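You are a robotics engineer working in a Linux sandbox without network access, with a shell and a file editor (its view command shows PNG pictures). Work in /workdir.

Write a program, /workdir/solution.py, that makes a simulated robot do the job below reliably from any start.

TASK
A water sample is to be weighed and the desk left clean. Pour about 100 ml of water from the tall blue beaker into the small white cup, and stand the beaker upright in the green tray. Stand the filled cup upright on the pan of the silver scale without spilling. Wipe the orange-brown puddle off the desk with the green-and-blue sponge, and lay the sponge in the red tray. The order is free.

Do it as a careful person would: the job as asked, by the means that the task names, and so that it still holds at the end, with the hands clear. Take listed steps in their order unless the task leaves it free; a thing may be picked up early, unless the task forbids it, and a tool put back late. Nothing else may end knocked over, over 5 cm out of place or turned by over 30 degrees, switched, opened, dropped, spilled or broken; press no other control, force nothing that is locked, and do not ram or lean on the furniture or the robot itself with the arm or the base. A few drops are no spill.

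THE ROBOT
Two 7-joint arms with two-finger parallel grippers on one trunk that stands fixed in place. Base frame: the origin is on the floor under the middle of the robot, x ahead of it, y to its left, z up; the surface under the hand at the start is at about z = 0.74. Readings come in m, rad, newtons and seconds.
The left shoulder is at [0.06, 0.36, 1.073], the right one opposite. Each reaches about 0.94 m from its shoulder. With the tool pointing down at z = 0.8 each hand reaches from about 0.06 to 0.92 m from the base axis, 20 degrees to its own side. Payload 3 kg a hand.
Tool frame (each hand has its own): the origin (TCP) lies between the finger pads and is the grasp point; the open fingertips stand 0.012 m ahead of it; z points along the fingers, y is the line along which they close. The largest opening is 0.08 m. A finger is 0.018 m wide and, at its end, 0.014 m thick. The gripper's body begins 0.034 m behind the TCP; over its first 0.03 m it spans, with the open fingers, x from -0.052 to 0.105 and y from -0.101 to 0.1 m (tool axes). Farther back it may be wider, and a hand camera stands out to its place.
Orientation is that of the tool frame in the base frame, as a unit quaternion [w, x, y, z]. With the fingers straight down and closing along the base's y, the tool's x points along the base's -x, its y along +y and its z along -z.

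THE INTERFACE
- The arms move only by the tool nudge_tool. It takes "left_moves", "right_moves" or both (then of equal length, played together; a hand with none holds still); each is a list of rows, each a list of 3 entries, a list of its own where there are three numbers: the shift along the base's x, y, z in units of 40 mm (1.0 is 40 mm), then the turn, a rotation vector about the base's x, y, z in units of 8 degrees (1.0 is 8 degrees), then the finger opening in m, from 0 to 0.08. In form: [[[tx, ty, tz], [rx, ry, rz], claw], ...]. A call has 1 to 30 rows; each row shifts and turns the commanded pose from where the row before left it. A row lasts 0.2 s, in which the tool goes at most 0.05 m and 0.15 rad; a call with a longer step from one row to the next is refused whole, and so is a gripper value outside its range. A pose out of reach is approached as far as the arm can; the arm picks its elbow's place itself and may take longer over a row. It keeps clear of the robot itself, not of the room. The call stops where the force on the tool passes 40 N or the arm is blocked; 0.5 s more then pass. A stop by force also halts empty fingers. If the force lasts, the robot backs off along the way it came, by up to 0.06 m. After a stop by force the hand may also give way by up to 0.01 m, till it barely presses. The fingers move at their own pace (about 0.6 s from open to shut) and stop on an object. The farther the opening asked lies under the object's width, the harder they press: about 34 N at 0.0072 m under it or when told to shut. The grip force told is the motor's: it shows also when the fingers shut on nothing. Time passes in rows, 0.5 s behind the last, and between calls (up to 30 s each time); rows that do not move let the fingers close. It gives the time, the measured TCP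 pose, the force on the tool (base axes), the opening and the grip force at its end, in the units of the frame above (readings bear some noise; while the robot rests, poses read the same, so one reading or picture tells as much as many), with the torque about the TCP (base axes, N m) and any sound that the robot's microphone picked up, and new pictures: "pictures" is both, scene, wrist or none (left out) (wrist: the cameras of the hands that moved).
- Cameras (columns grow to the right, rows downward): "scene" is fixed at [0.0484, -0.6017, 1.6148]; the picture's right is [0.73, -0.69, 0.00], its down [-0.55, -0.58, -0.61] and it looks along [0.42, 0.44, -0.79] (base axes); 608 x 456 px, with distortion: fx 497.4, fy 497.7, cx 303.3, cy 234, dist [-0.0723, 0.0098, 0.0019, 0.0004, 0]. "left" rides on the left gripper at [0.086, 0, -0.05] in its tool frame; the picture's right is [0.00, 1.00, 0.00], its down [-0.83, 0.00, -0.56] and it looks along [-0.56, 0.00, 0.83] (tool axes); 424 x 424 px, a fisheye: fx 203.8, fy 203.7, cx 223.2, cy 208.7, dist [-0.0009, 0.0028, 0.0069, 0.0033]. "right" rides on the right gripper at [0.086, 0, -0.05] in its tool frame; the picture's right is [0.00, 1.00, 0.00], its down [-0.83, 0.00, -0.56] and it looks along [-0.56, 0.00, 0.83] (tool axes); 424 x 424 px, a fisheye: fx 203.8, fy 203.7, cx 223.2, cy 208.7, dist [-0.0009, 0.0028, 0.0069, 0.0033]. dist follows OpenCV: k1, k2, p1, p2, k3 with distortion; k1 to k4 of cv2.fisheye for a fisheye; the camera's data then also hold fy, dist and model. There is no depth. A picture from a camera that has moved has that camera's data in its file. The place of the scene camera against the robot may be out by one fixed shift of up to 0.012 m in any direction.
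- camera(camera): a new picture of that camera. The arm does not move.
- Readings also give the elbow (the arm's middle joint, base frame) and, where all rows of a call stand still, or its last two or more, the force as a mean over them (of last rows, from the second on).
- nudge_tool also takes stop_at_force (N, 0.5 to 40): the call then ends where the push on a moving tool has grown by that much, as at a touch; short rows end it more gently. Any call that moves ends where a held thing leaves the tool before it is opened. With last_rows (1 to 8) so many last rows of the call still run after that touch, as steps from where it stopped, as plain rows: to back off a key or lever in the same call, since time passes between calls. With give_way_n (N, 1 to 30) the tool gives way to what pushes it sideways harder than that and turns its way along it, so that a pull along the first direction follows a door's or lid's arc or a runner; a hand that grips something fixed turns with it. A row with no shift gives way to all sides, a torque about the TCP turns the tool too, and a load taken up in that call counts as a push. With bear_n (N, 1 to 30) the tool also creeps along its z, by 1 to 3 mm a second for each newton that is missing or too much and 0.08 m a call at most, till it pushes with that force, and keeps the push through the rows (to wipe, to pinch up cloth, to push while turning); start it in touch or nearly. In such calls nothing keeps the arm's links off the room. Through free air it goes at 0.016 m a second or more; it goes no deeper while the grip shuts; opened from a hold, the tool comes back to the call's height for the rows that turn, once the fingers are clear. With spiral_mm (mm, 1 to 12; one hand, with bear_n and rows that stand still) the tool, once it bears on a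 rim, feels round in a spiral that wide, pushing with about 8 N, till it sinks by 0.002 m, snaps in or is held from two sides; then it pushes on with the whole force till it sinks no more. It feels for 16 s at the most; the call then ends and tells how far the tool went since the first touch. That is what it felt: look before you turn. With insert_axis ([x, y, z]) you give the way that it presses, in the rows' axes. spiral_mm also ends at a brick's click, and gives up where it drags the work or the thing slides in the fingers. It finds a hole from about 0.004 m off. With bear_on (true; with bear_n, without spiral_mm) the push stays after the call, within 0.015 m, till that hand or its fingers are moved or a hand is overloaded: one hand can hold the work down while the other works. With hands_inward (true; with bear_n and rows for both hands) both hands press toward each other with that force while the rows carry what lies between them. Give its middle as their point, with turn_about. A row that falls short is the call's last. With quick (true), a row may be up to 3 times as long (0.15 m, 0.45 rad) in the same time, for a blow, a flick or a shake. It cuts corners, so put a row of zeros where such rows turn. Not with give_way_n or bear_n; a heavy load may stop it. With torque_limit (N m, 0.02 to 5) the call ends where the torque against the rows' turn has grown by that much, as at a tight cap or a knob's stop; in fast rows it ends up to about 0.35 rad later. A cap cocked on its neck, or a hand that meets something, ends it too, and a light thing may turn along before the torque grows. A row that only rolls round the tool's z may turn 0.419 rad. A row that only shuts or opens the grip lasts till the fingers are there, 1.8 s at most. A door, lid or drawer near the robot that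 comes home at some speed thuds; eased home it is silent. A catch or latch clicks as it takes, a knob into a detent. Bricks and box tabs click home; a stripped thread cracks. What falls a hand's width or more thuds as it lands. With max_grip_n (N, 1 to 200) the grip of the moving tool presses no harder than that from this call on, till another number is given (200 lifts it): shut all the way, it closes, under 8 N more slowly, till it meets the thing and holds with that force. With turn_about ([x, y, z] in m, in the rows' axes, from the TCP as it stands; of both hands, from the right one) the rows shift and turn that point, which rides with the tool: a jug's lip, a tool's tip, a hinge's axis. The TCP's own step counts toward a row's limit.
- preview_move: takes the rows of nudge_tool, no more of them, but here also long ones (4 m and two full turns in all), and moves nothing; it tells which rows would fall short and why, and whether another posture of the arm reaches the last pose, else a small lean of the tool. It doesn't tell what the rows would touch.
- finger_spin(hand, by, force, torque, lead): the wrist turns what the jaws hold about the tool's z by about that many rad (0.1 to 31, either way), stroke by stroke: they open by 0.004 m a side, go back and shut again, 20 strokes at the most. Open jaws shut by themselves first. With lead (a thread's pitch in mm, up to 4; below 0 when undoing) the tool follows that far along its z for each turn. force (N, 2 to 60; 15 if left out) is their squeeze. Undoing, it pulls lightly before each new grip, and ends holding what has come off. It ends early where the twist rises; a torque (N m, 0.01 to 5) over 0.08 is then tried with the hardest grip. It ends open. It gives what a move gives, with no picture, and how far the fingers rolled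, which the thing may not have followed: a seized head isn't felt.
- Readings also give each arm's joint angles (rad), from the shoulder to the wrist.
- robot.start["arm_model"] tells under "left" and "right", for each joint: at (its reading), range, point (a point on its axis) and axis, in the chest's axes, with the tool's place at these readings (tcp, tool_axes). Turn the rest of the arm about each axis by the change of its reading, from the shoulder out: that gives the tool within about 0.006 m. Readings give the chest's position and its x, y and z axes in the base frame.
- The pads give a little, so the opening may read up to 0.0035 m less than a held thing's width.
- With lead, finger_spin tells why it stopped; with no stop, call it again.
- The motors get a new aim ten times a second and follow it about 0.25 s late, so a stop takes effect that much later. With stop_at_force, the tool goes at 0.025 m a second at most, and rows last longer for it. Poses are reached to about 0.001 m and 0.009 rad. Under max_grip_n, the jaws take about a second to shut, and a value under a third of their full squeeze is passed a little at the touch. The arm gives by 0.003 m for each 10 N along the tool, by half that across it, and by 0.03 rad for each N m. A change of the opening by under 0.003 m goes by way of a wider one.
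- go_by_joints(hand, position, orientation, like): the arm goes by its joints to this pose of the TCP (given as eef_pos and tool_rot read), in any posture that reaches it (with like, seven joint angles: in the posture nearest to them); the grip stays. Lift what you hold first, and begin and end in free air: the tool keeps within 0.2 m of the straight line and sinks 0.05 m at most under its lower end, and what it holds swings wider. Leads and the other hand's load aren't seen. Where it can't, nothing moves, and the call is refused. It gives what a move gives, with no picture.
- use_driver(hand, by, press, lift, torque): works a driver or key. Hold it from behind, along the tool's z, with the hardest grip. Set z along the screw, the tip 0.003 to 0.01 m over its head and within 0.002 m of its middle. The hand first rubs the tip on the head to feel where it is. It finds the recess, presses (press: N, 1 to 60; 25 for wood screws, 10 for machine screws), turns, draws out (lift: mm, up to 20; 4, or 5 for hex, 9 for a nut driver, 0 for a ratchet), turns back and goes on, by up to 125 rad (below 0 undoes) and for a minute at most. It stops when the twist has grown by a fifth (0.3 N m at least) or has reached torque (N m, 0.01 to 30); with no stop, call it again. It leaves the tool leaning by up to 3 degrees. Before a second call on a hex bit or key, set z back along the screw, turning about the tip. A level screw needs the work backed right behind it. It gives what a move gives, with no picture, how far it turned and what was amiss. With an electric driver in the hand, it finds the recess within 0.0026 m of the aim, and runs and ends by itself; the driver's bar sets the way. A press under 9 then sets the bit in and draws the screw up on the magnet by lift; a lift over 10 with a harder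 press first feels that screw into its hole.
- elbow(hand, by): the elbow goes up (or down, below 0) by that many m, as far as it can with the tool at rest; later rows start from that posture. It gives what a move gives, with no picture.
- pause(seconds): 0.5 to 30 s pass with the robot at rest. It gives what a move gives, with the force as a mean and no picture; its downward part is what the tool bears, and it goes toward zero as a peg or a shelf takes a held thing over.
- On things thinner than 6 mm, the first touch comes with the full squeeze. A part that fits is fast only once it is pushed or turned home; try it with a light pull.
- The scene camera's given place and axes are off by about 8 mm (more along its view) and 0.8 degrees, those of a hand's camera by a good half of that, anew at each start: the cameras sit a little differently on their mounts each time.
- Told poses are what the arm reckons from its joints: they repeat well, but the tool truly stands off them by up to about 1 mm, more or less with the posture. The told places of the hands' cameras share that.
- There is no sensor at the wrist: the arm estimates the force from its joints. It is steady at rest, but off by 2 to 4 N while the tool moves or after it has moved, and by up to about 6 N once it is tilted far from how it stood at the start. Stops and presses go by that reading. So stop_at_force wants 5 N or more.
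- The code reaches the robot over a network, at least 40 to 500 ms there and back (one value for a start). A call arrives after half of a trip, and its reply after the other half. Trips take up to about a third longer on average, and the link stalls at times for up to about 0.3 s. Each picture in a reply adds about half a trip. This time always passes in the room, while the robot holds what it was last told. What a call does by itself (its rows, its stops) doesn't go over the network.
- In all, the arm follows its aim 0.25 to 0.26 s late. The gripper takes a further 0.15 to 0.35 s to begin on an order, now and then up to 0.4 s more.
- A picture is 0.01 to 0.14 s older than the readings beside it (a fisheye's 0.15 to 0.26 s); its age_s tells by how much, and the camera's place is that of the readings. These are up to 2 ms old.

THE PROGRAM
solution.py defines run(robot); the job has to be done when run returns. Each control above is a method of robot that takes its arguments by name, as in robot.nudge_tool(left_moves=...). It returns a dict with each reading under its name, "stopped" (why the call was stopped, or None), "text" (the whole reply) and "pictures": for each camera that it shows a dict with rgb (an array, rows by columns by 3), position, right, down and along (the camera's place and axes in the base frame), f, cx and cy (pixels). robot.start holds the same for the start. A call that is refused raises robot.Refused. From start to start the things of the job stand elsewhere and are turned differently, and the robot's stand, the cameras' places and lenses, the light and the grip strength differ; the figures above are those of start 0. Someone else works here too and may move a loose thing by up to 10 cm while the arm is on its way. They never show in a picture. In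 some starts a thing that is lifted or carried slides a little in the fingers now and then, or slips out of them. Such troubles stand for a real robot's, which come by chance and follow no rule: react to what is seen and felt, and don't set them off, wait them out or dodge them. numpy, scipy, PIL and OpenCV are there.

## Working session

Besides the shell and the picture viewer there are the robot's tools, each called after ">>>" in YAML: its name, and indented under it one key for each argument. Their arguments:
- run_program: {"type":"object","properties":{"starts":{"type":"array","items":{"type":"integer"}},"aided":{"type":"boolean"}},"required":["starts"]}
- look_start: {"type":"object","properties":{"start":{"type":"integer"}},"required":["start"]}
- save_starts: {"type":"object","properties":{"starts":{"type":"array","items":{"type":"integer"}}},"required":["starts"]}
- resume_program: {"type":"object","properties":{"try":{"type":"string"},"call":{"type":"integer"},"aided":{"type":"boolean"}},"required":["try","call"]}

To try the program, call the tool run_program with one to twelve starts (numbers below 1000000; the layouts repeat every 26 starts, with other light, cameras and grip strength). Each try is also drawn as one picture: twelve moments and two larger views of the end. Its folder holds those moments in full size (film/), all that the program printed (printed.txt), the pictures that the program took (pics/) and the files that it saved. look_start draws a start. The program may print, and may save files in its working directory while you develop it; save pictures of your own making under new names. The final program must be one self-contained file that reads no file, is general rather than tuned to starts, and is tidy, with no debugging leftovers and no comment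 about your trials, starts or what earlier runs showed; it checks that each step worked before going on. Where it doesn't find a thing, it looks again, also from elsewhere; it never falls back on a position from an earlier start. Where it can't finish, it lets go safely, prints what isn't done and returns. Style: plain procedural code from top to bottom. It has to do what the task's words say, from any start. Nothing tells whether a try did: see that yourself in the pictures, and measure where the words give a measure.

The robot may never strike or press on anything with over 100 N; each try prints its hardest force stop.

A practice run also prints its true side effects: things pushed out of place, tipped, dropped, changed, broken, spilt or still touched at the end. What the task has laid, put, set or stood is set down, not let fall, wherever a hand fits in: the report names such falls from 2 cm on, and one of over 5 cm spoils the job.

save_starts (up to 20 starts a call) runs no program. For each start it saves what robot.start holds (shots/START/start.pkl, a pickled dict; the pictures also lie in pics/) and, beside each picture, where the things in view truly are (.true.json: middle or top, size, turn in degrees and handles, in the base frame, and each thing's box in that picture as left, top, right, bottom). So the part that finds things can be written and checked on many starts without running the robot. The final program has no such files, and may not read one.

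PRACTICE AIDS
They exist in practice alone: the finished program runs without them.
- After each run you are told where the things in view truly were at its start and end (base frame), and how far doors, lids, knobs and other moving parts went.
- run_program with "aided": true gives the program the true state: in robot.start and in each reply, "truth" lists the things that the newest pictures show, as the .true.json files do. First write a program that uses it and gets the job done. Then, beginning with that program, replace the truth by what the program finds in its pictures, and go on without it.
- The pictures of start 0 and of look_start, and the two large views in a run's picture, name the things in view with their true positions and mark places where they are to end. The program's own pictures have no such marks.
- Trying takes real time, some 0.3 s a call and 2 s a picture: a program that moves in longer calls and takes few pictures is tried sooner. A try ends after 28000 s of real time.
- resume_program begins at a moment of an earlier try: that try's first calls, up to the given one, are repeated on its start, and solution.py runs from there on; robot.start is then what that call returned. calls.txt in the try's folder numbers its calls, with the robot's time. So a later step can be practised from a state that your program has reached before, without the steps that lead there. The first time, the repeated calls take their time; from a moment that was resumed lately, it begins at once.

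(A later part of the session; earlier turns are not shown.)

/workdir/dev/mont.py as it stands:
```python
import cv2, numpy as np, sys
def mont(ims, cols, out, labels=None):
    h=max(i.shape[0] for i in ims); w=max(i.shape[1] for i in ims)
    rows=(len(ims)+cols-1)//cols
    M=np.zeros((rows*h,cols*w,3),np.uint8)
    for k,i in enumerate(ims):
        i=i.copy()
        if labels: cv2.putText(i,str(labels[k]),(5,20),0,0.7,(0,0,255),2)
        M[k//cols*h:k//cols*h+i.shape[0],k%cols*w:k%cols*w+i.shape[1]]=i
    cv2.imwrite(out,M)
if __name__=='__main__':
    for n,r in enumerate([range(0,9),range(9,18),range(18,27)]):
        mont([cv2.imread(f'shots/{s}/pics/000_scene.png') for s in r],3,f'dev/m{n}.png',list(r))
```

View /workdir/dev/m0.png

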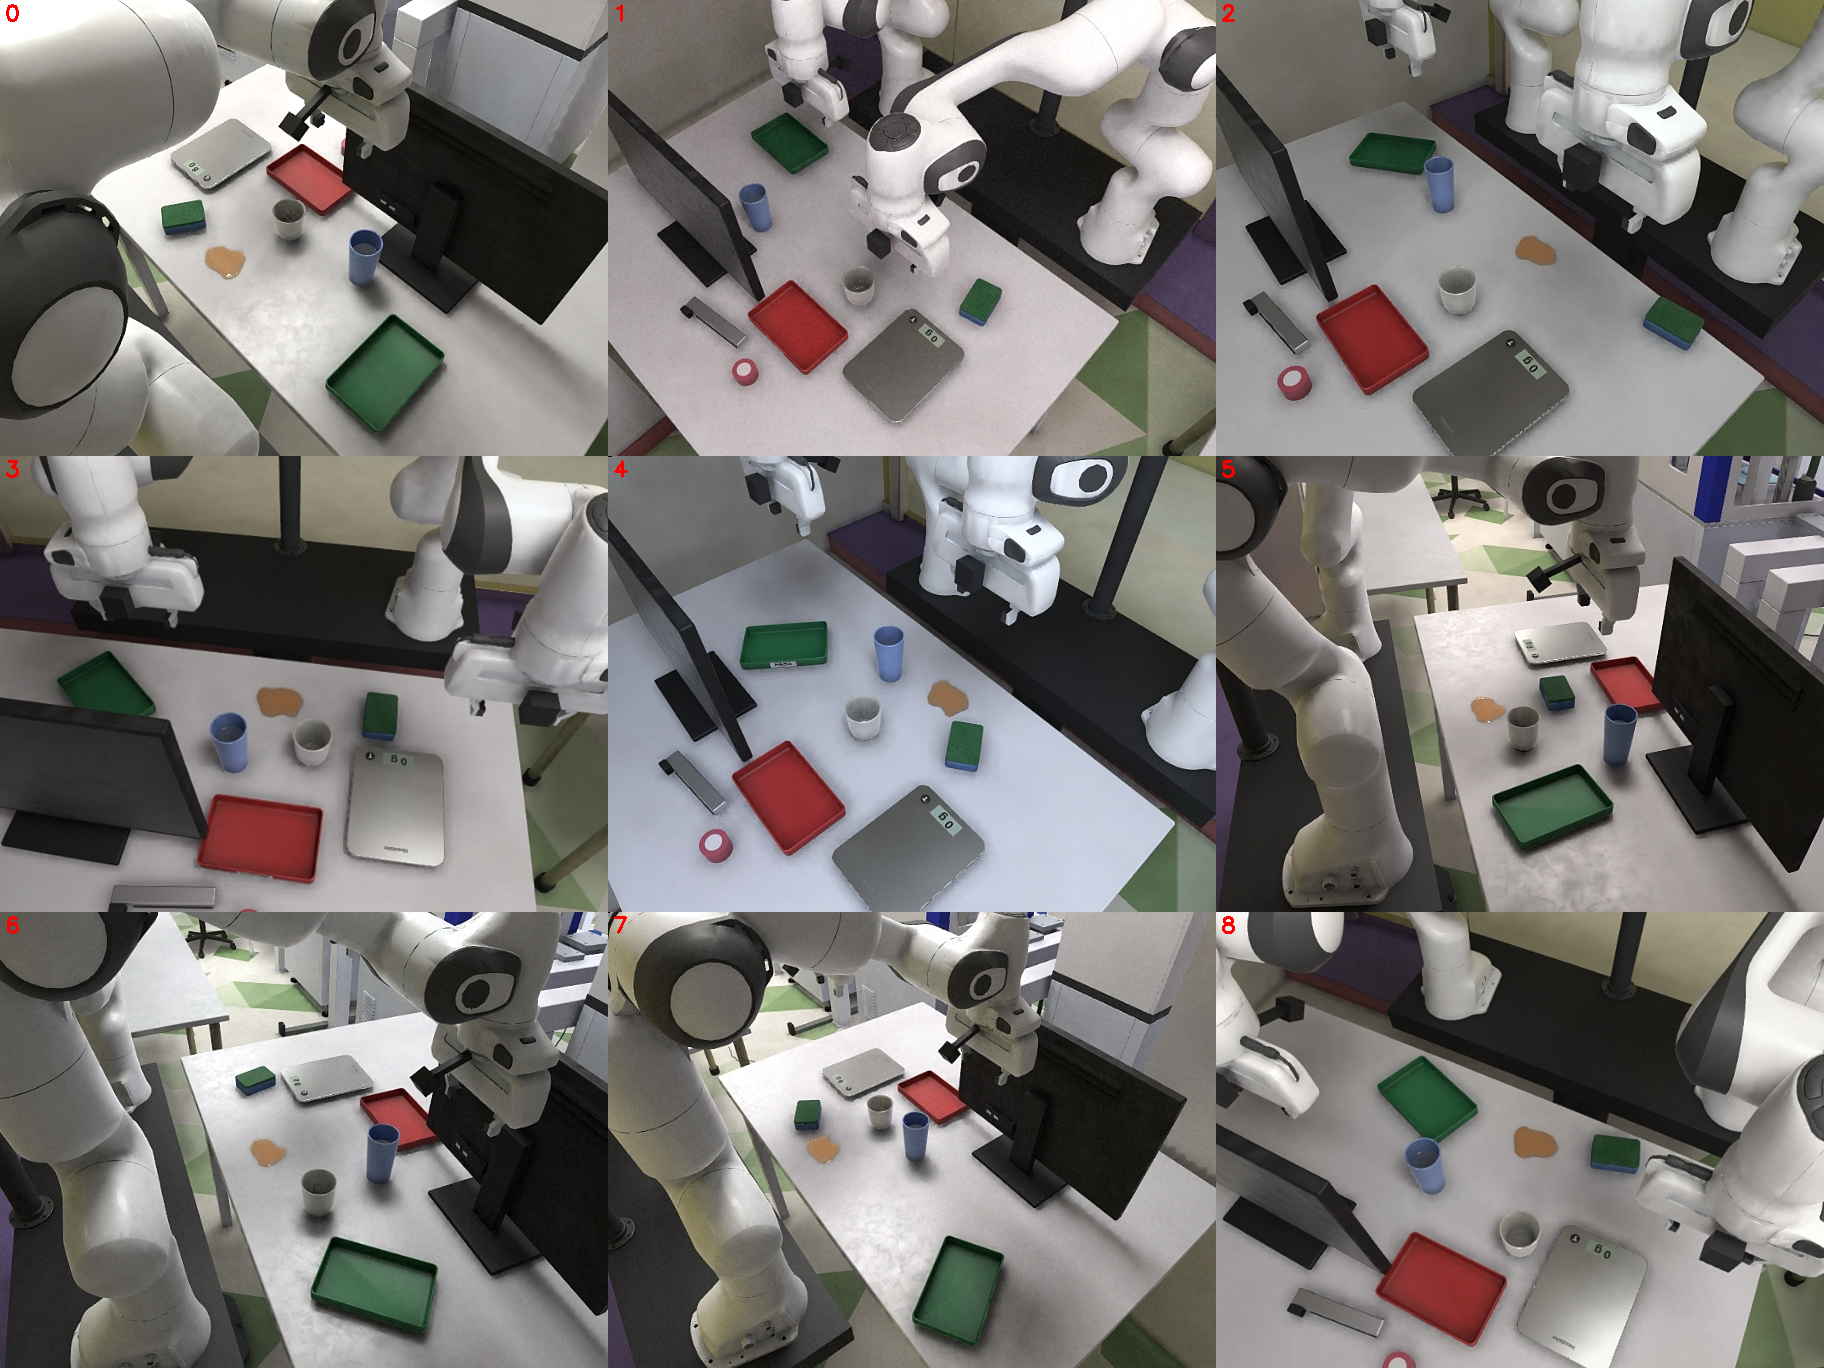

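View /workdir/dev/m1.png

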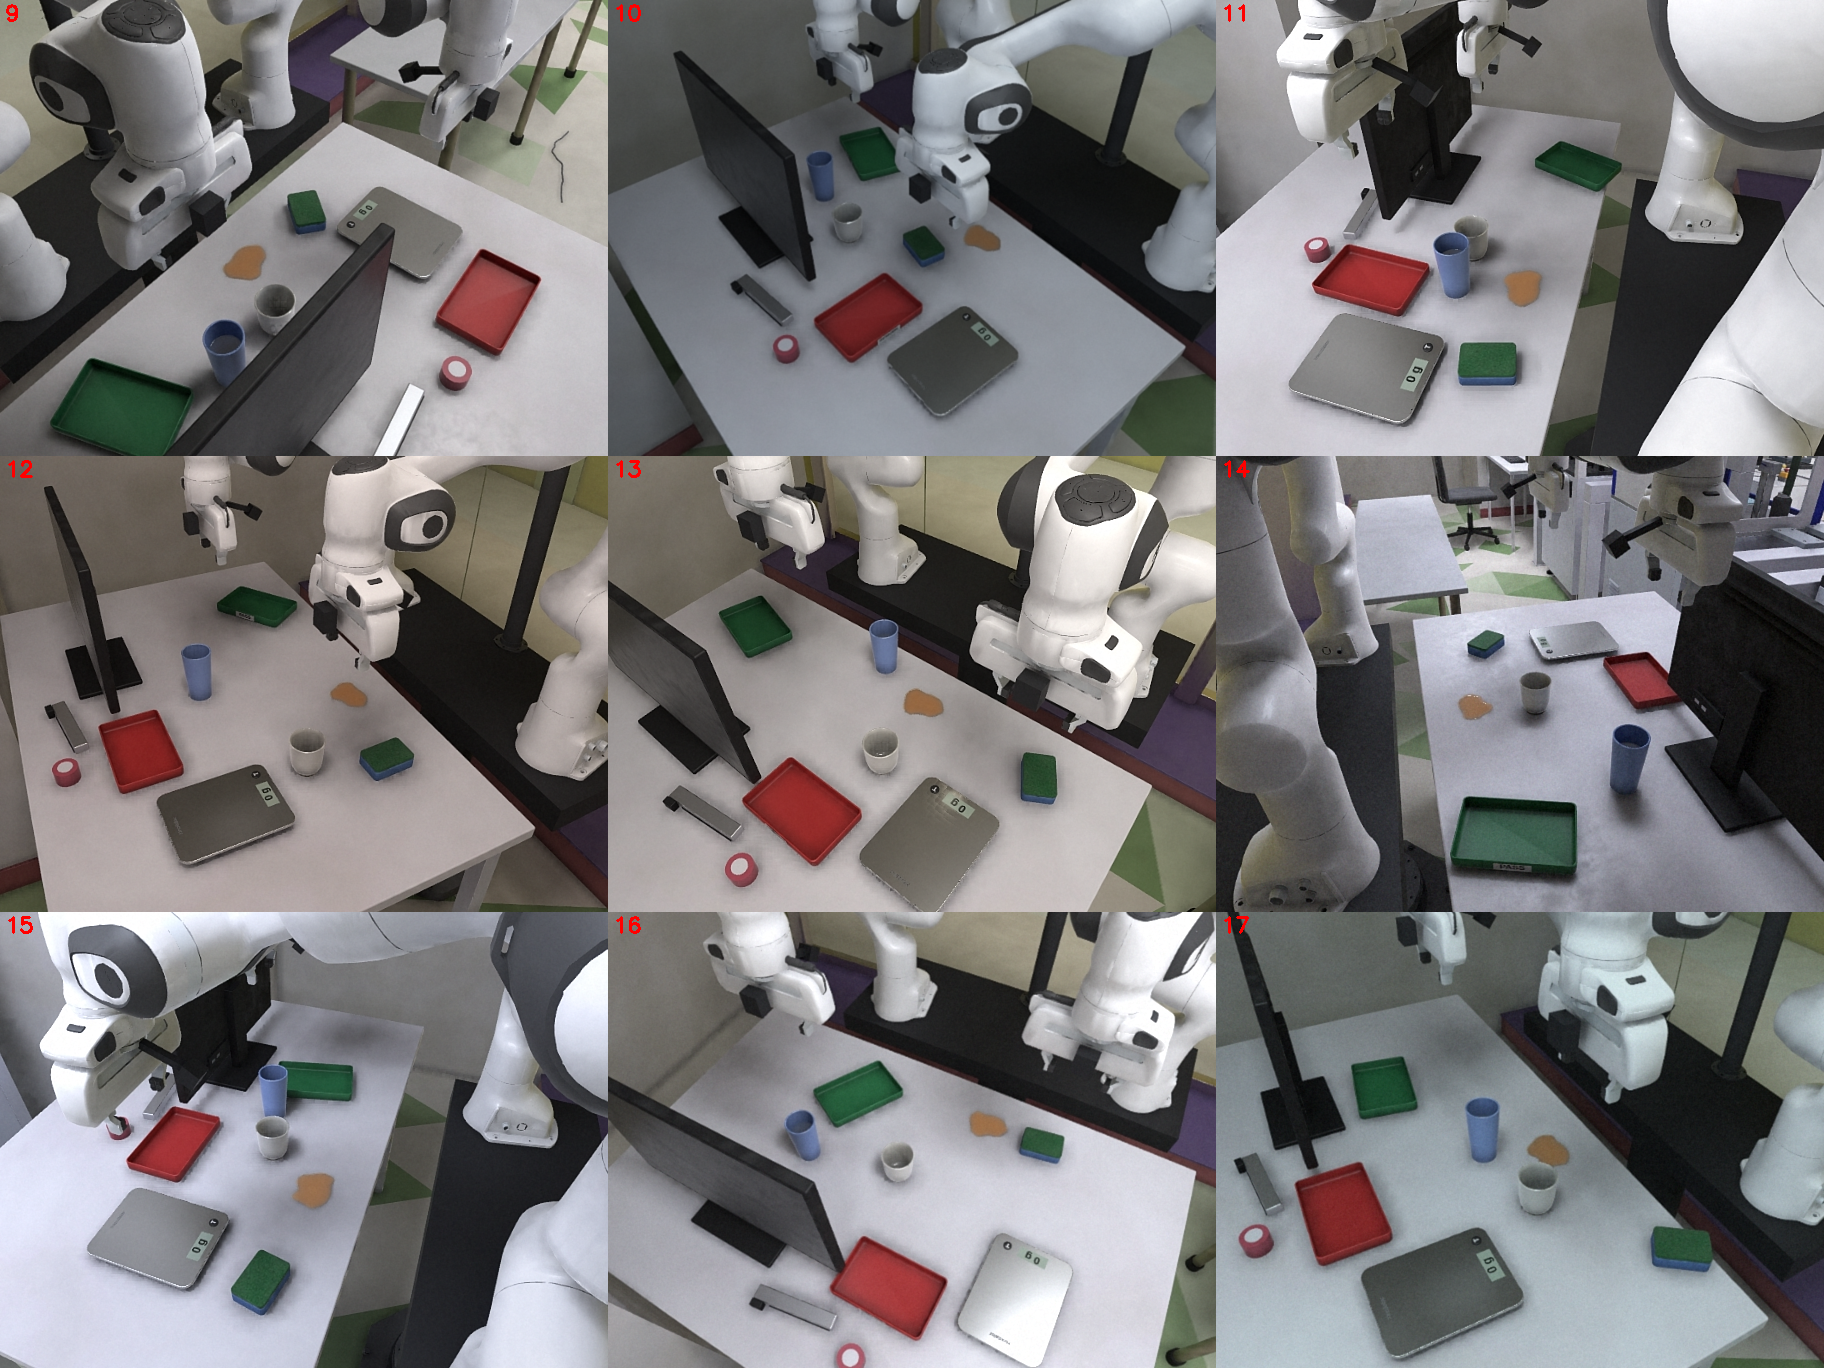

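View /workdir/dev/m2.png

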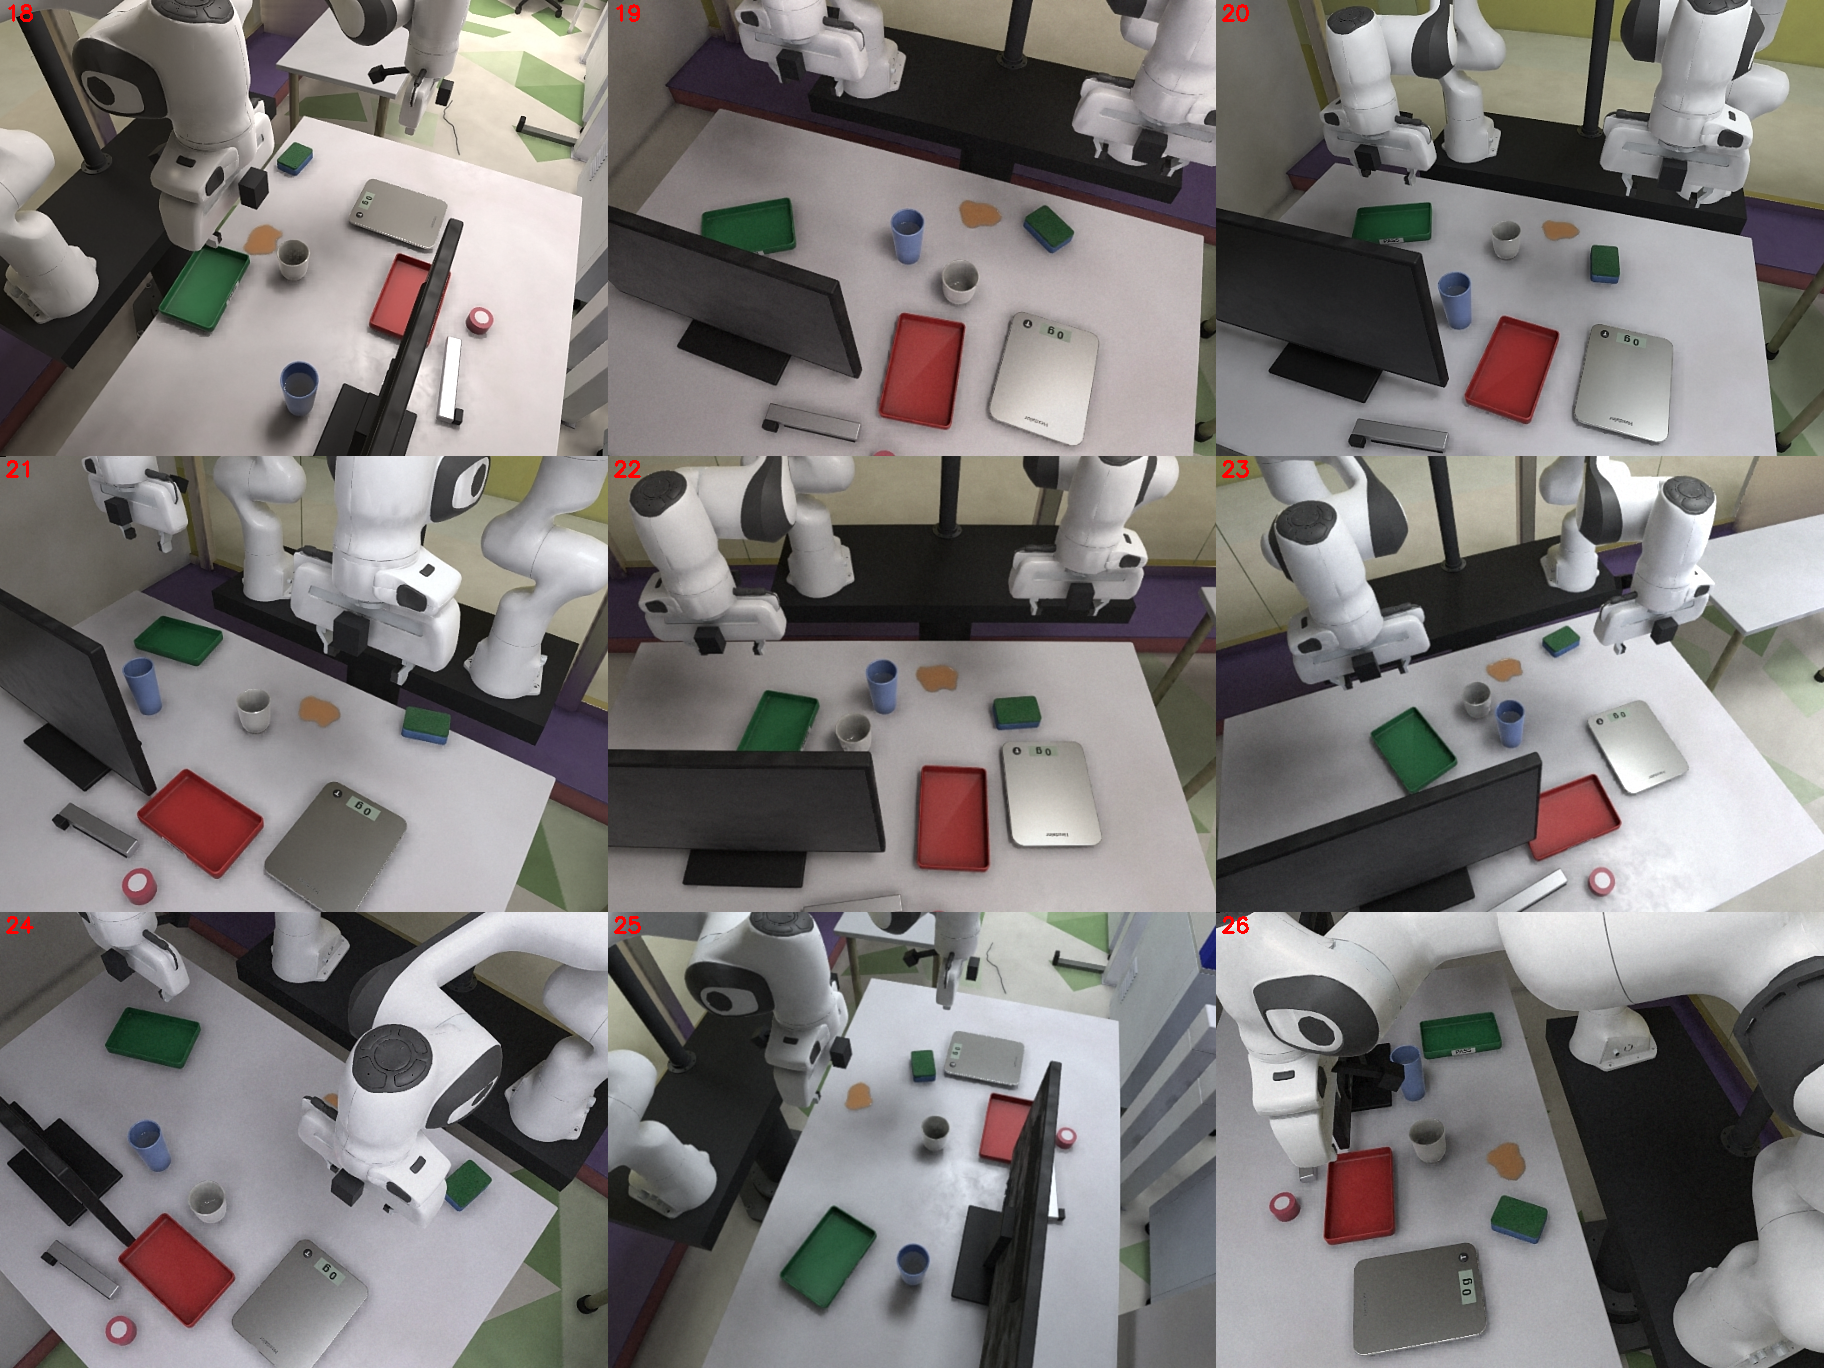

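```bash
cd /workdir; cat > dev/tab.py <<'E'
import json, pickle, numpy as np
def truth(s):
    T={}
    for c in ['scene','left','right']:
        for t in json.load(open(f'shots/{s}/pics/000_{c}.true.json'))['things']:
            T[t['name']]=t
    return T
if __name__=='__main__':
  names=set()
  for s in range(28):
    T=truth(s); names|=set(T)
    d=pickle.load(open(f'shots/{s}/start.pkl','rb'))
    def f(n,y=True):
        if n not in T: return '-'
        t=T[n]; c=t.get('centre',t.get('top'))
        return f"{c[0]:.2f},{c[1]:+.2f}"+(f",{t.get('yaw',0):+4.0f}" if y else '')
    print(s,'B',f('blue beaker',0),'C',f('small white cup',0),'G',f('green pass tray'),'R',f('red rework tray'),'Sc',f('kitchen scale'),'Sp',f('sponge',0),'M',f('small monitor'),'z',T['blue beaker']['foot_top_z'][0], 'L',np.round(d['left_eef_pos'],2),'R',np.round(d['right_eef_pos'],2))
  print(names)
  for n in names: print(n,{tuple(truth(s)[n].get('size',[])) for s in range(40) if n in truth(s)})
E
python3 dev/tab.py
```

```text
0 B 0.53,-0.28 C 0.50,-0.09 G 0.40,-0.46,-179 R 0.65,-0.01, +90 Sc 0.55,+0.22, -90 Sp 0.35,+0.10 M 0.66,-0.35, +90 z 0.74 L [0.63 0.15 1.09] R [ 0.48 -0.24  1.15]
1 B 0.63,-0.30 C 0.60,+0.03 G 0.40,-0.47, -93 R 0.75,-0.01, +90 Sc 0.65,+0.22, -90 Sp 0.43,+0.24 M 0.76,-0.35, +90 z 0.74 L [0.62 0.17 1.08] R [ 0.49 -0.2   1.1 ]
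2 B 0.47,-0.20 C 0.61,+0.08 G 0.46,-0.45, -52 R 0.78,+0.04, +90 Sc 0.68,+0.27, -90 Sp 0.33,+0.37 M 0.79,-0.30, +90 z 0.74 L [0.56 0.34 1.16] R [ 0.52 -0.21  1.12]
3 B 0.50,-0.00 C 0.47,+0.14 G 0.40,-0.30, +50 R 0.65,+0.08, +90 Sc 0.55,+0.31, -90 Sp 0.37,+0.27 M 0.66,-0.27, +90 z 0.74 L [0.57 0.4  1.09] R [ 0.47 -0.12  1.08]
4 B 0.40,-0.18 C 0.54,-0.09 G 0.54,-0.41,+145 R 0.74,-0.06, +90 Sc 0.65,+0.17, -90 Sp 0.42,+0.08 M 0.76,-0.40, +90 z 0.74 L [0.41 0.06 1.11] R [ 0.52 -0.29  1.14]
5 B 0.57,-0.23 C 0.40,-0.14 G 0.40,-0.33,-168 R 0.70,-0.01, +90 Sc 0.60,+0.22, -90 Sp 0.52,+0.00 M 0.71,-0.35, +90 z 0.74 L [0.62 0.15 1.09] R [ 0.47 -0.3   1.14]
6 B 0.55,-0.16 C 0.39,-0.20 G 0.42,-0.40,+139 R 0.69,-0.01, +90 Sc 0.59,+0.22, -90 Sp 0.40,+0.27 M 0.70,-0.35, +90 z 0.74 L [0.61 0.19 1.12] R [ 0.56 -0.37  1.07]
7 B 0.53,-0.21 C 0.53,-0.06 G 0.38,-0.56,-149 R 0.71,-0.06, +90 Sc 0.61,+0.17, -90 Sp 0.38,+0.08 M 0.72,-0.40, +90 z 0.74 L [0.52 0.13 1.08] R [ 0.58 -0.35  1.08]
8 B 0.52,-0.14 C 0.56,+0.08 G 0.36,-0.25,-110 R 0.69,-0.01, +90 Sc 0.59,+0.22, -90 Sp 0.31,+0.17 M 0.70,-0.35, +90 z 0.74 L [0.56 0.33 1.09] R [ 0.65 -0.24  1.13]
9 B 0.49,-0.24 C 0.49,-0.12 G 0.40,-0.41,-159 R 0.78,+0.16, +92 Sc 0.55,+0.21, -90 Sp 0.37,+0.13 M 0.66,-0.37, +90 z 0.74 L [0.62 0.2  1.06] R [ 0.49 -0.26  1.11]
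10 B 0.56,-0.37 C 0.59,-0.20 G 0.36,-0.43, +74 R 0.70,+0.03,-177 Sc 0.63,+0.22, -90 Sp 0.48,-0.05 M 0.74,-0.35, +90 z 0.74 L [0.59 0.11 1.05] R [ 0.5  -0.33  1.05]
11 B 0.47,-0.01 C 0.48,-0.11 G 0.32,-0.50, -22 R 0.64,+0.03,  -3 Sc 0.55,+0.21, -90 Sp 0.35,+0.15 M 0.66,-0.37, +90 z 0.74 L [0.52 0.1  1.14] R [ 0.49 -0.27  1.07]
12 B 0.66,-0.15 C 0.55,+0.18 G 0.39,-0.46,+125 R 0.84,-0.01, +90 Sc 0.74,+0.22, -90 Sp 0.40,+0.24 M 0.85,-0.35, +90 z 0.74 L [0.54 0.27 1.09] R [ 0.6  -0.17  1.08]
13 B 0.36,-0.09 C 0.58,+0.09 G 0.46,-0.46,-106 R 0.76,+0.04, +90 Sc 0.66,+0.27, -90 Sp 0.42,+0.36 M 0.76,-0.30, +90 z 0.74 L [0.55 0.36 1.1 ] R [ 0.55 -0.13  1.14]
14 B 0.58,-0.31 C 0.48,-0.04 G 0.36,-0.38, -19 R 0.77,-0.01, +90 Sc 0.67,+0.22, -90 Sp 0.43,+0.26 M 0.78,-0.35, +90 z 0.74 L [0.58 0.2  1.1 ] R [ 0.62 -0.29  1.13]
15 B 0.57,-0.19 C 0.52,-0.06 G 0.51,-0.34, +14 R 0.73,-0.01, +90 Sc 0.63,+0.22, -90 Sp 0.41,+0.25 M 0.74,-0.35, +90 z 0.74 L [0.58 0.23 1.09] R [ 0.63 -0.3   1.05]
16 B 0.62,-0.29 C 0.57,-0.07 G 0.42,-0.28, -30 R 0.81,+0.04, +90 Sc 0.71,+0.27, -90 Sp 0.35,+0.20 M 0.82,-0.30, +90 z 0.74 L [0.47 0.21 1.12] R [ 0.61 -0.25  1.16]
17 B 0.52,+0.01 C 0.50,+0.18 G 0.64,-0.30, +81 R 0.82,+0.04, +90 Sc 0.72,+0.27, -90 Sp 0.33,+0.39 M 0.83,-0.30, +90 z 0.74 L [0.51 0.3  1.12] R [ 0.57 -0.07  1.12]
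18 B 0.65,-0.36 C 0.51,-0.10 G 0.35,-0.22, +94 R 0.78,-0.06, +90 Sc 0.68,+0.17, -90 Sp 0.35,+0.24 M 0.79,-0.40, +90 z 0.74 L [0.67 0.16 1.06] R [ 0.52 -0.29  1.16]
19 B 0.55,-0.06 C 0.61,+0.07 G 0.62,-0.41,+122 R 0.78,+0.05,-171 Sc 0.72,+0.27, -90 Sp 0.40,+0.21 M 0.83,-0.30, +90 z 0.74 L [0.52 0.28 1.14] R [ 0.52 -0.24  1.13]
20 B 0.69,-0.14 C 0.47,-0.10 G 0.46,-0.42,+113 R 0.77,+0.01,  -3 Sc 0.74,+0.22, -90 Sp 0.45,+0.14 M 0.85,-0.35, +90 z 0.74 L [0.64 0.2  1.13] R [ 0.63 -0.28  1.06]
21 B 0.61,-0.27 C 0.52,-0.03 G 0.40,-0.38, -79 R 0.76,+0.04, +90 Sc 0.66,+0.27, -90 Sp 0.32,+0.28 M 0.77,-0.30, +90 z 0.74 L [0.61 0.26 1.13] R [ 0.54 -0.22  1.14]
22 B 0.48,-0.16 C 0.58,-0.22 G 0.56,-0.39,+169 R 0.74,-0.02,+177 Sc 0.69,+0.17, -90 Sp 0.51,+0.13 M 0.80,-0.40, +90 z 0.74 L [0.5  0.16 1.06] R [ 0.58 -0.39  1.05]
23 B 0.57,-0.05 C 0.46,-0.10 G 0.51,-0.28,-162 R 0.80,-0.01, +90 Sc 0.70,+0.22, -90 Sp 0.33,+0.19 M 0.81,-0.35, +90 z 0.74 L [0.65 0.18 1.08] R [ 0.57 -0.29  1.1 ]
24 B 0.69,-0.21 C 0.70,-0.04 G 0.48,-0.46, -66 R 0.83,-0.01, +90 Sc 0.73,+0.22, -90 Sp 0.33,+0.32 M 0.84,-0.35, +90 z 0.74 L [0.61 0.23 1.12] R [ 0.55 -0.27  1.13]
25 B 0.66,-0.43 C 0.64,-0.09 G 0.47,-0.44, +72 R 0.82,-0.01, +90 Sc 0.72,+0.22, -90 Sp 0.55,+0.14 M - z 0.74 L [0.62 0.12 1.06] R [ 0.46 -0.23  1.14]
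26 B 0.53,-0.28 C 0.50,-0.09 G 0.40,-0.46,-179 R 0.65,-0.01, +90 Sc 0.55,+0.22, -90 Sp 0.35,+0.10 M 0.66,-0.35, +90 z 0.74 L [0.6  0.1  1.09] R [ 0.5  -0.36  1.12]
27 B 0.63,-0.30 C 0.60,+0.03 G 0.40,-0.47, -93 R 0.75,-0.01, +90 Sc 0.65,+0.22, -90 Sp 0.43,+0.24 M 0.76,-0.35, +90 z 0.74 L [0.63 0.27 1.12] R [ 0.6  -0.31  1.07]
{'red rework tray', 'wire spool', 'blue beaker', 'guide rail', 'kitchen scale', 'small monitor', 'green pass tray', 'kitchen scale pan', 'small white cup', 'kitchen scale tare button', 'sponge'}
red rework tray {(0.2, 0.13, 0.025)}
wire spool {(0.05, 0.05, 0.03)}
blue beaker {(0.066, 0.064, 0.12)}
guide rail {(0.17, 0.045, 0.022)}
kitchen scale {(0.17, 0.22, 0.018)}
small monitor {(0.519, 0.15, 0.384)}
green pass tray {(0.2, 0.13, 0.025)}
kitchen scale pan {(0.146, 0.14)}
small white cup {(0.072, 0.07, 0.078)}
kitchen scale tare button {()}
sponge {()}
```

```bash
cd /workdir; cat > dev/base.py <<'E'
import numpy as np, cv2, pickle
from scipy.spatial.transform import Rotation as Rot

def quat_R(q): return Rot.from_quat([q[1],q[2],q[3],q[0]]).as_matrix()
def R_quat(R):
    x,y,z,w=Rot.from_matrix(R).as_quat(); return [float(w),float(x),float(y),float(z)]
def rv(v): return Rot.from_rotvec(v).as_matrix()
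DOWN=np.diag([-1.,1,-1])
def down(yaw=0,lean=0):
    return rv([0,0,yaw])@rv([0,-lean,0])@DOWN
S={}
def init(robot):
    S['robot']=robot; S['r']=robot.start; S['grip']={'left':0.08,'right':0.08}; S['n']=0
def pose(h):
    r=S['r']; return np.array(r[h+'_eef_pos']),quat_R(r[h+'_tool_rot'])
def rows_to(p0,R0,p,R,g,step=0.03,turn=0.1):
    d=np.array(p)-p0; w=Rot.from_matrix(R@R0.T).as_rotvec()
    n=max(1,int(np.ceil(max(np.linalg.norm(d)/step,np.linalg.norm(w)/turn))))
    return [[(d/n/0.04).tolist(),(w/n/np.radians(8)).tolist(),g]]*n
def move(h,p,R=None,g=None,step=0.03,turn=0.1,**kw):
    p0,R0=pose(h)
    if R is None: R=R0
    if g is not None: S['grip'][h]=g
    rows=rows_to(p0,R0,p,R,S['grip'][h],step,turn)
    for i in range(0,len(rows),30):
        S['r']=S['robot'].nudge_tool(**{h+'_moves':rows[i:i+30]},**kw)
        if S['r']['stopped']: print('STOPPED',S['r']['stopped']); break
    p1,R1=pose(h)
    print(h,'err',np.round((p1-p)*1000,1),np.round(np.degrees(Rot.from_matrix(R1@R.T).as_rotvec()),2),'q',S['r'][h+'_joint angles'],'F',S['r'][h+'_force'],'w',S['r'][h+'_gripper_width'])
    return S['r']
def snap(c,tag=''):
    r=S['robot'].camera(camera=c)
    S['n']+=1
    pickle.dump(r,open(f'snap{S["n"]:03d}_{c}{tag}.pkl','wb'))
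    return r
def truth(r): return {t['name']:t for t in r['truth']}
E
cat > dev/e1.py <<'E'
def run(robot):
    init(robot)
    print(robot.start['truth'])
    print([a for a in dir(robot) if not a.startswith('_')])
    T=truth(robot.start)
    r=move('right',[0.36,-0.25,1.15],down(),pictures='both')
    print(r['text']); print(r.keys())
    r=move('left',[0.36,0.25,1.15],down())
    r=snap('left'); print(r['text']); print(r.keys())
    b=np.array(T['blue beaker']['centre']); c=np.array(T['small white cup']['centre'])
    move('right',[b[0]-0.02,b[1],1.0],down(0,-0.3)); snap('right')
    move('right',[c[0]-0.02,c[1],0.95],down(0,-0.3)); snap('right')
    move('right',[c[0],c[1],0.85],down(0,0)); snap('right')
    move('right',[0.36,-0.3,1.1],down())
    s=np.array(T['kitchen scale']['centre'])
    move('left',[s[0],s[1],0.9],down()); snap('left')
    move('left',[0.38,0.0,0.9],down()); snap('left')
    rows=rows_to(*pose('left'),[0.9,0,0.8],down(),0.08,0.3,0.5)
    print(robot.preview_move(left_moves=rows))
E
cat dev/base.py dev/e1.py > solution.py
```

```text
(no output)
```

>>> run_program:
  starts: [0]
  aided: true

```text
start 0: the program ran to its end; ended at 26 s after 15 calls; force stops 0; side effects: sponge was laid on the spill, not wiped over it; picture: runs/003_start0/film.png
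truly, at the start (base frame, m): blue beaker middle [0.531, -0.28, 0.8], turned 72.0 degrees; small white cup middle [0.503, -0.09, 0.779], turned 159.0 degrees; green pass tray middle [0.402, -0.456, 0.752], turned -179.0 degrees; kitchen scale pan top [0.568, 0.219, 0.758], turned -90.0 degrees; sponge middle [0.351, 0.105, 0.756]; red rework tray middle [0.65, -0.011, 0.752], turned 90.0 degrees; small monitor middle [0.659, -0.355, 0.932], turned 90.0 degrees; kitchen scale middle [0.55, 0.219, 0.749], turned -90.0 degrees; kitchen scale tare button middle [0.464, 0.164, 0.759], slid to -0.0 (shut 0.0, open 0.002); wire spool middle [0.798, -0.005, 0.755], turned 90.0 degrees
truly, at the end (base frame, m): blue beaker middle [0.531, -0.28, 0.8], turned 72.0 degrees; small white cup middle [0.503, -0.09, 0.779], turned 159.0 degrees; green pass tray middle [0.402, -0.456, 0.752], turned -179.0 degrees; kitchen scale pan top [0.568, 0.219, 0.758], turned -90.0 degrees; sponge middle [0.351, 0.105, 0.756]; red rework tray middle [0.65, -0.011, 0.752], turned 90.0 degrees; kitchen scale tare button middle [0.464, 0.164, 0.759], slid to -0.0 (shut 0.0, open 0.002); kitchen scale middle [0.55, 0.219, 0.749], turned -90.0 degrees; small monitor middle [0.659, -0.355, 0.932], turned 90.0 degrees; wire spool middle [0.798, -0.005, 0.755], turned 90.0 degrees; guide rail middle [0.778, -0.15, 0.751], turned 98.0 degrees
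truly, parts that move: kitchen scale tare button slides from 0 (shut) to 2 (open) mm: -0 at the start, -0 to -0 on the way, -0 at the end
1.091, 0.457] F [-0.6, -0.9, -1.0] w 0.0801
right err [-0.3 -0.3 -0.1] [ 0.11  0.   -0.11] q [0.347, 0.3, 0.19, 2.335, -0.112, 0.513, 0.627] F [0.2, 0.1, -0.6] w 0.0801
right err [-0.1 -0.7 -1.4] [ 0.11 -0.11  0.11] q [0.187, -0.815, 0.007, 2.71, 0.007, 1.243, 0.187] F [-0.6, -0.3, -1.3] w 0.0801
left err [-0.4 -0.1 -0.1] [0.   0.23 0.23] q [0.246, 0.161, 0.035, 2.361, -0.007, 0.621, 0.288] F [-0.7, 0.7, -1.2] w 0.0801
left err [ 0.3 -0.4  0.2] [ 0.11 -0.23 -0.34] q [0.559, 0.096, 0.281, 2.457, -0.054, 0.592, 0.88] F [1.1, 0.9, -1.1] w 0.0801
{'stopped': None, 'text': 'left hand would fall short: row 2 (row 2: the arm is stretched; short by 0.121 m and 0.0 rad; no clear posture reaches the last pose from here)', 'left hand would fall short': 'row 2 (row 2: the arm is stretched; short by 0.121 m and 0.0 rad; no clear posture reaches the last pose from here)', 'truth': [{'name': 'blue beaker', 'centre': [0.531, -0.28, 0.8], 'size': [0.066, 0.064, 0.12], 'yaw': 72.0, 'tilt': 0, 'foot_top_z': [0.74, 0.86]}, {'name': 'small white cup', 'centre': [0.503, -0.09, 0.779], 'size': [0.072, 0.07, 0.078], 'yaw': 159.0, 'tilt': 0, 'foot_top_z': [0.74, 0.818]}, {'name': 'green pass tray', 'centre': [0.402, -0.456, 0.752], 'size': [0.2, 0.13, 0.025], 'yaw': -179.0, 'tilt': 0, 'foot_top_z': [0.74, 0.765]}, {'name': 'kitchen scale pan', 'top': [0.568, 0.219, 0.758], 'size': [0.146, 0.14], 'yaw': -90.0}, {'name': 'sponge', 'centre': [0.351, 0.105, 0.756], 'corners': [[0.297, 0.102, 0.743], [0.374, 0.056, 0.743], [0.405, 0.108, 0.757], [0.328, 0.154, 0.769]], 'top_z': 0.772}, {'name': 'red rework tray', 'centre': [0.65, -0.011, 0.752], 'size': [0.2, 0.13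, 0.025], 'yaw': 90.0, 'tilt': 0, 'foot_top_z': [0.74, 0.765]}, {'name': 'kitchen scale tare button', 'centre': [0.464, 0.164, 0.759], 'handles': [[0.464, 0.164, 0.761]], 'moves': 'slides', 'axis': [0.0, 0.0, -1.0], 'now': -0.0, 'shut_open': [0.0, 0.002]}, {'name': 'kitchen scale', 'centre': [0.55, 0.219, 0.749], 'size': [0.17, 0.22, 0.018], 'yaw': -90.0, 'tilt': 0, 'foot_top_z': [0.74, 0.758]}, {'name': 'small monitor', 'centre': [0.659, -0.355, 0.932], 'size': [0.519, 0.15, 0.384], 'yaw': 90.0, 'tilt': 0, 'foot_top_z': [0.74, 1.124]}, {'name': 'wire spool', 'centre': [0.798, -0.005, 0.755], 'size': [0.05, 0.05, 0.03], 'yaw': 90.0, 'tilt': 0, 'foot_top_z': [0.74, 0.77]}, {'name': 'guide rail', 'centre': [0.778, -0.15, 0.751], 'size': [0.17, 0.045, 0.022], 'yaw': 98.0, 'tilt': 0, 'foot_top_z': [0.74, 0.762]}], 'pictures': {}}
```

```bash
cd /workdir; ls -R runs/003_start0 | head -60; cut -c1-400 runs/003_start0/printed.txt | head -60; cat runs/003_start0/calls.txt | cut -c1-200
```

```text
runs/003_start0:
calls.txt
film
film.png
pics
printed.txt
snap001_left.pkl
snap002_right.pkl
snap003_right.pkl
snap004_right.pkl
snap005_left.pkl
snap006_left.pkl
solution.py

runs/003_start0/film:
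00_0s.png
01_0s.png
02_2s.png
03_2s.png
04_8s.png
05_8s.png
06_14s.png
07_14s.png
08_21s.png
09_21s.png
10_26s.png
11_26s.png

runs/003_start0/pics:
000_left.json
000_left.png
000_right.json
000_right.png
000_scene.json
000_scene.png
001_right.json
001_right.png
001_scene.json
001_scene.png
003_left.json
003_left.png
006_right.json
006_right.png
008_right.json
008_right.png
011_right.json
011_right.png
015_left.json
015_left.png
017_left.json
017_left.png
[{'name': 'blue beaker', 'centre': [0.531, -0.28, 0.8], 'size': [0.066, 0.064, 0.12], 'yaw': 72.0, 'tilt': 0, 'foot_top_z': [0.74, 0.86]}, {'name': 'small white cup', 'centre': [0.503, -0.09, 0.779], 'size': [0.072, 0.07, 0.078], 'yaw': 159.0, 'tilt': 0, 'foot_top_z': [0.74, 0.818]}, {'name': 'green pass tray', 'centre': [0.402, -0.456, 0.752], 'size': [0.2, 0.13, 0.025], 'yaw': -179.0, 'tilt': 0,
['Refused', 'start']
right err [-0.6  0.1 -1.2] [ 0.    0.   -0.11] q [0.162, -0.784, 0.147, 2.557, 0.105, 1.363, 0.246] F [-0.6, -0.4, -1.5] w 0.0801
t: 1.5
left_eef_pos: [0.6291, 0.1464, 1.0894]
left_tool_rot: [0.0, -0.001, 1.0, 0.0]
left_force: [-0.2, 0.4, 0.5]
left_wrist_torque: [-0.12, 0.04, 0.13]
left_gripper_width: 0.0801
left_gripper_force: 0.1
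left_joint angles: [0.302, 0.168, 0.061, 1.805, -0.01, 1.169, 0.368]
left_elbow: [0.1859, 0.3151, 1.371]
right_eef_pos: [0.3594, -0.2499, 1.1488]
right_tool_rot: [0.0, 0.001, 1.0, 0.0]
right_force: [-0.6, -0.4, -1.5]
right_wrist_torque: [0.16, -0.11, 0.02]
right_gripper_width: 0.0801
right_gripper_force: 0.2
right_joint angles: [0.162, -0.784, 0.147, 2.557, 0.105, 1.363, 0.246]
right_elbow: [-0.105, -0.3748, 1.354]
right joints allow a turn about the tool's z of: [2.793, -5.061]
chest position: [0.0001, 0.0001, 1.0731]
chest axes: [[1.0, 0.0, -0.0002], [0.0, 1.0, -0.0001], [0.0002, 0.0001, 1.0]]
dict_keys(['stopped', 'text', 't', 'left_eef_pos', 'left_tool_rot', 'left_force', 'left_wrist_torque', 'left_gripper_width', 'left_gripper_force', 'left_joint angles', 'left_elbow', 'right_eef_pos', 'right_tool_rot', 'right_force', 'right_wrist_torque', 'right_gripper_width', 'right_gripper_force', 'right_joint angles', 'right_elbow', "right joints allow a turn about the tool's z of", 'chest posit
left err [-1.   0.4  0.2] [-0.11 -0.11  0.11] q [0.293, -0.778, 0.044, 2.559, 0.033, 1.36, 0.319] F [0.6, 0.4, -1.0] w 0.0801
taken
dict_keys(['stopped', 'text', 'taken', 'truth', 'pictures'])
right err [0.2 0.3 0.8] [ 0.02 -0.28  0.11] q [0.08, -0.017, 0.079, 2.236, 0.051, 1.215, 0.131] F [-1.3, 0.3, -1.8] w 0.0801
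right err [0.  0.4 0.2] [0.   0.19 0.  ] q [0.272, 0.168, 0.255, 2.155, 0.124, 1.091, 0.457] F [-0.6, -0.9, -1.0] w 0.0801
right err [-0.3 -0.3 -0.1] [ 0.11  0.   -0.11] q [0.347, 0.3, 0.19, 2.335, -0.112, 0.513, 0.627] F [0.2, 0.1, -0.6] w 0.0801
right err [-0.1 -0.7 -1.4] [ 0.11 -0.11  0.11] q [0.187, -0.815, 0.007, 2.71, 0.007, 1.243, 0.187] F [-0.6, -0.3, -1.3] w 0.0801
left err [-0.4 -0.1 -0.1] [0.   0.23 0.23] q [0.246, 0.161, 0.035, 2.361, -0.007, 0.621, 0.288] F [-0.7, 0.7, -1.2] w 0.0801
left err [ 0.3 -0.4  0.2] [ 0.11 -0.23 -0.34] q [0.559, 0.096, 0.281, 2.457, -0.054, 0.592, 0.88] F [1.1, 0.9, -1.1] w 0.0801
{'stopped': None, 'text': 'left hand would fall short: row 2 (row 2: the arm is stretched; short by 0.121 m and 0.0 rad; no clear posture reaches the last pose from here)', 'left hand would fall short': 'row 2 (row 2: the arm is stretched; short by 0.121 m and 0.0 rad; no clear posture reaches the last pose from here)', 'truth': [{'name': 'blue beaker', 'centre': [0.531, -0.28, 0.8], 'size': [0.06
1 1.5 s nudge_tool
2 4.9 s nudge_tool
3 5.3 s camera
4 8.2 s nudge_tool
5 8.8 s camera
6 11.3 s nudge_tool
7 11.8 s camera
8 13.9 s nudge_tool
9 14.4 s camera
10 18.0 s nudge_tool
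11 21.1 s nudge_tool
12 21.6 s camera
13 24.7 s nudge_tool
14 25.1 s camera
15 25.8 s preview_move
```

```bash
cd /workdir; cat > dev/show.py <<'E'
import sys,cv2,glob
sys.path.insert(0,'/workdir/dev')
from mont import mont
# usage: show.py scale cols files...
sc=float(sys.argv[1]); cols=int(sys.argv[2]); fs=sys.argv[3:]
mont([cv2.resize(cv2.imread(f),None,fx=sc,fy=sc,interpolation=cv2.INTER_CUBIC if sc>1 else cv2.INTER_AREA) for f in fs],cols,'/workdir/dev/v.png',[f.split('/')[-1][:-4] for f in fs])
E
P=runs/003_start0/pics; python3 dev/show.py 1.5 3 $P/001_right.png $P/006_right.png $P/008_right.png $P/011_right.png $P/015_left.png $P/017_left.png
```

```text
(no output)
```

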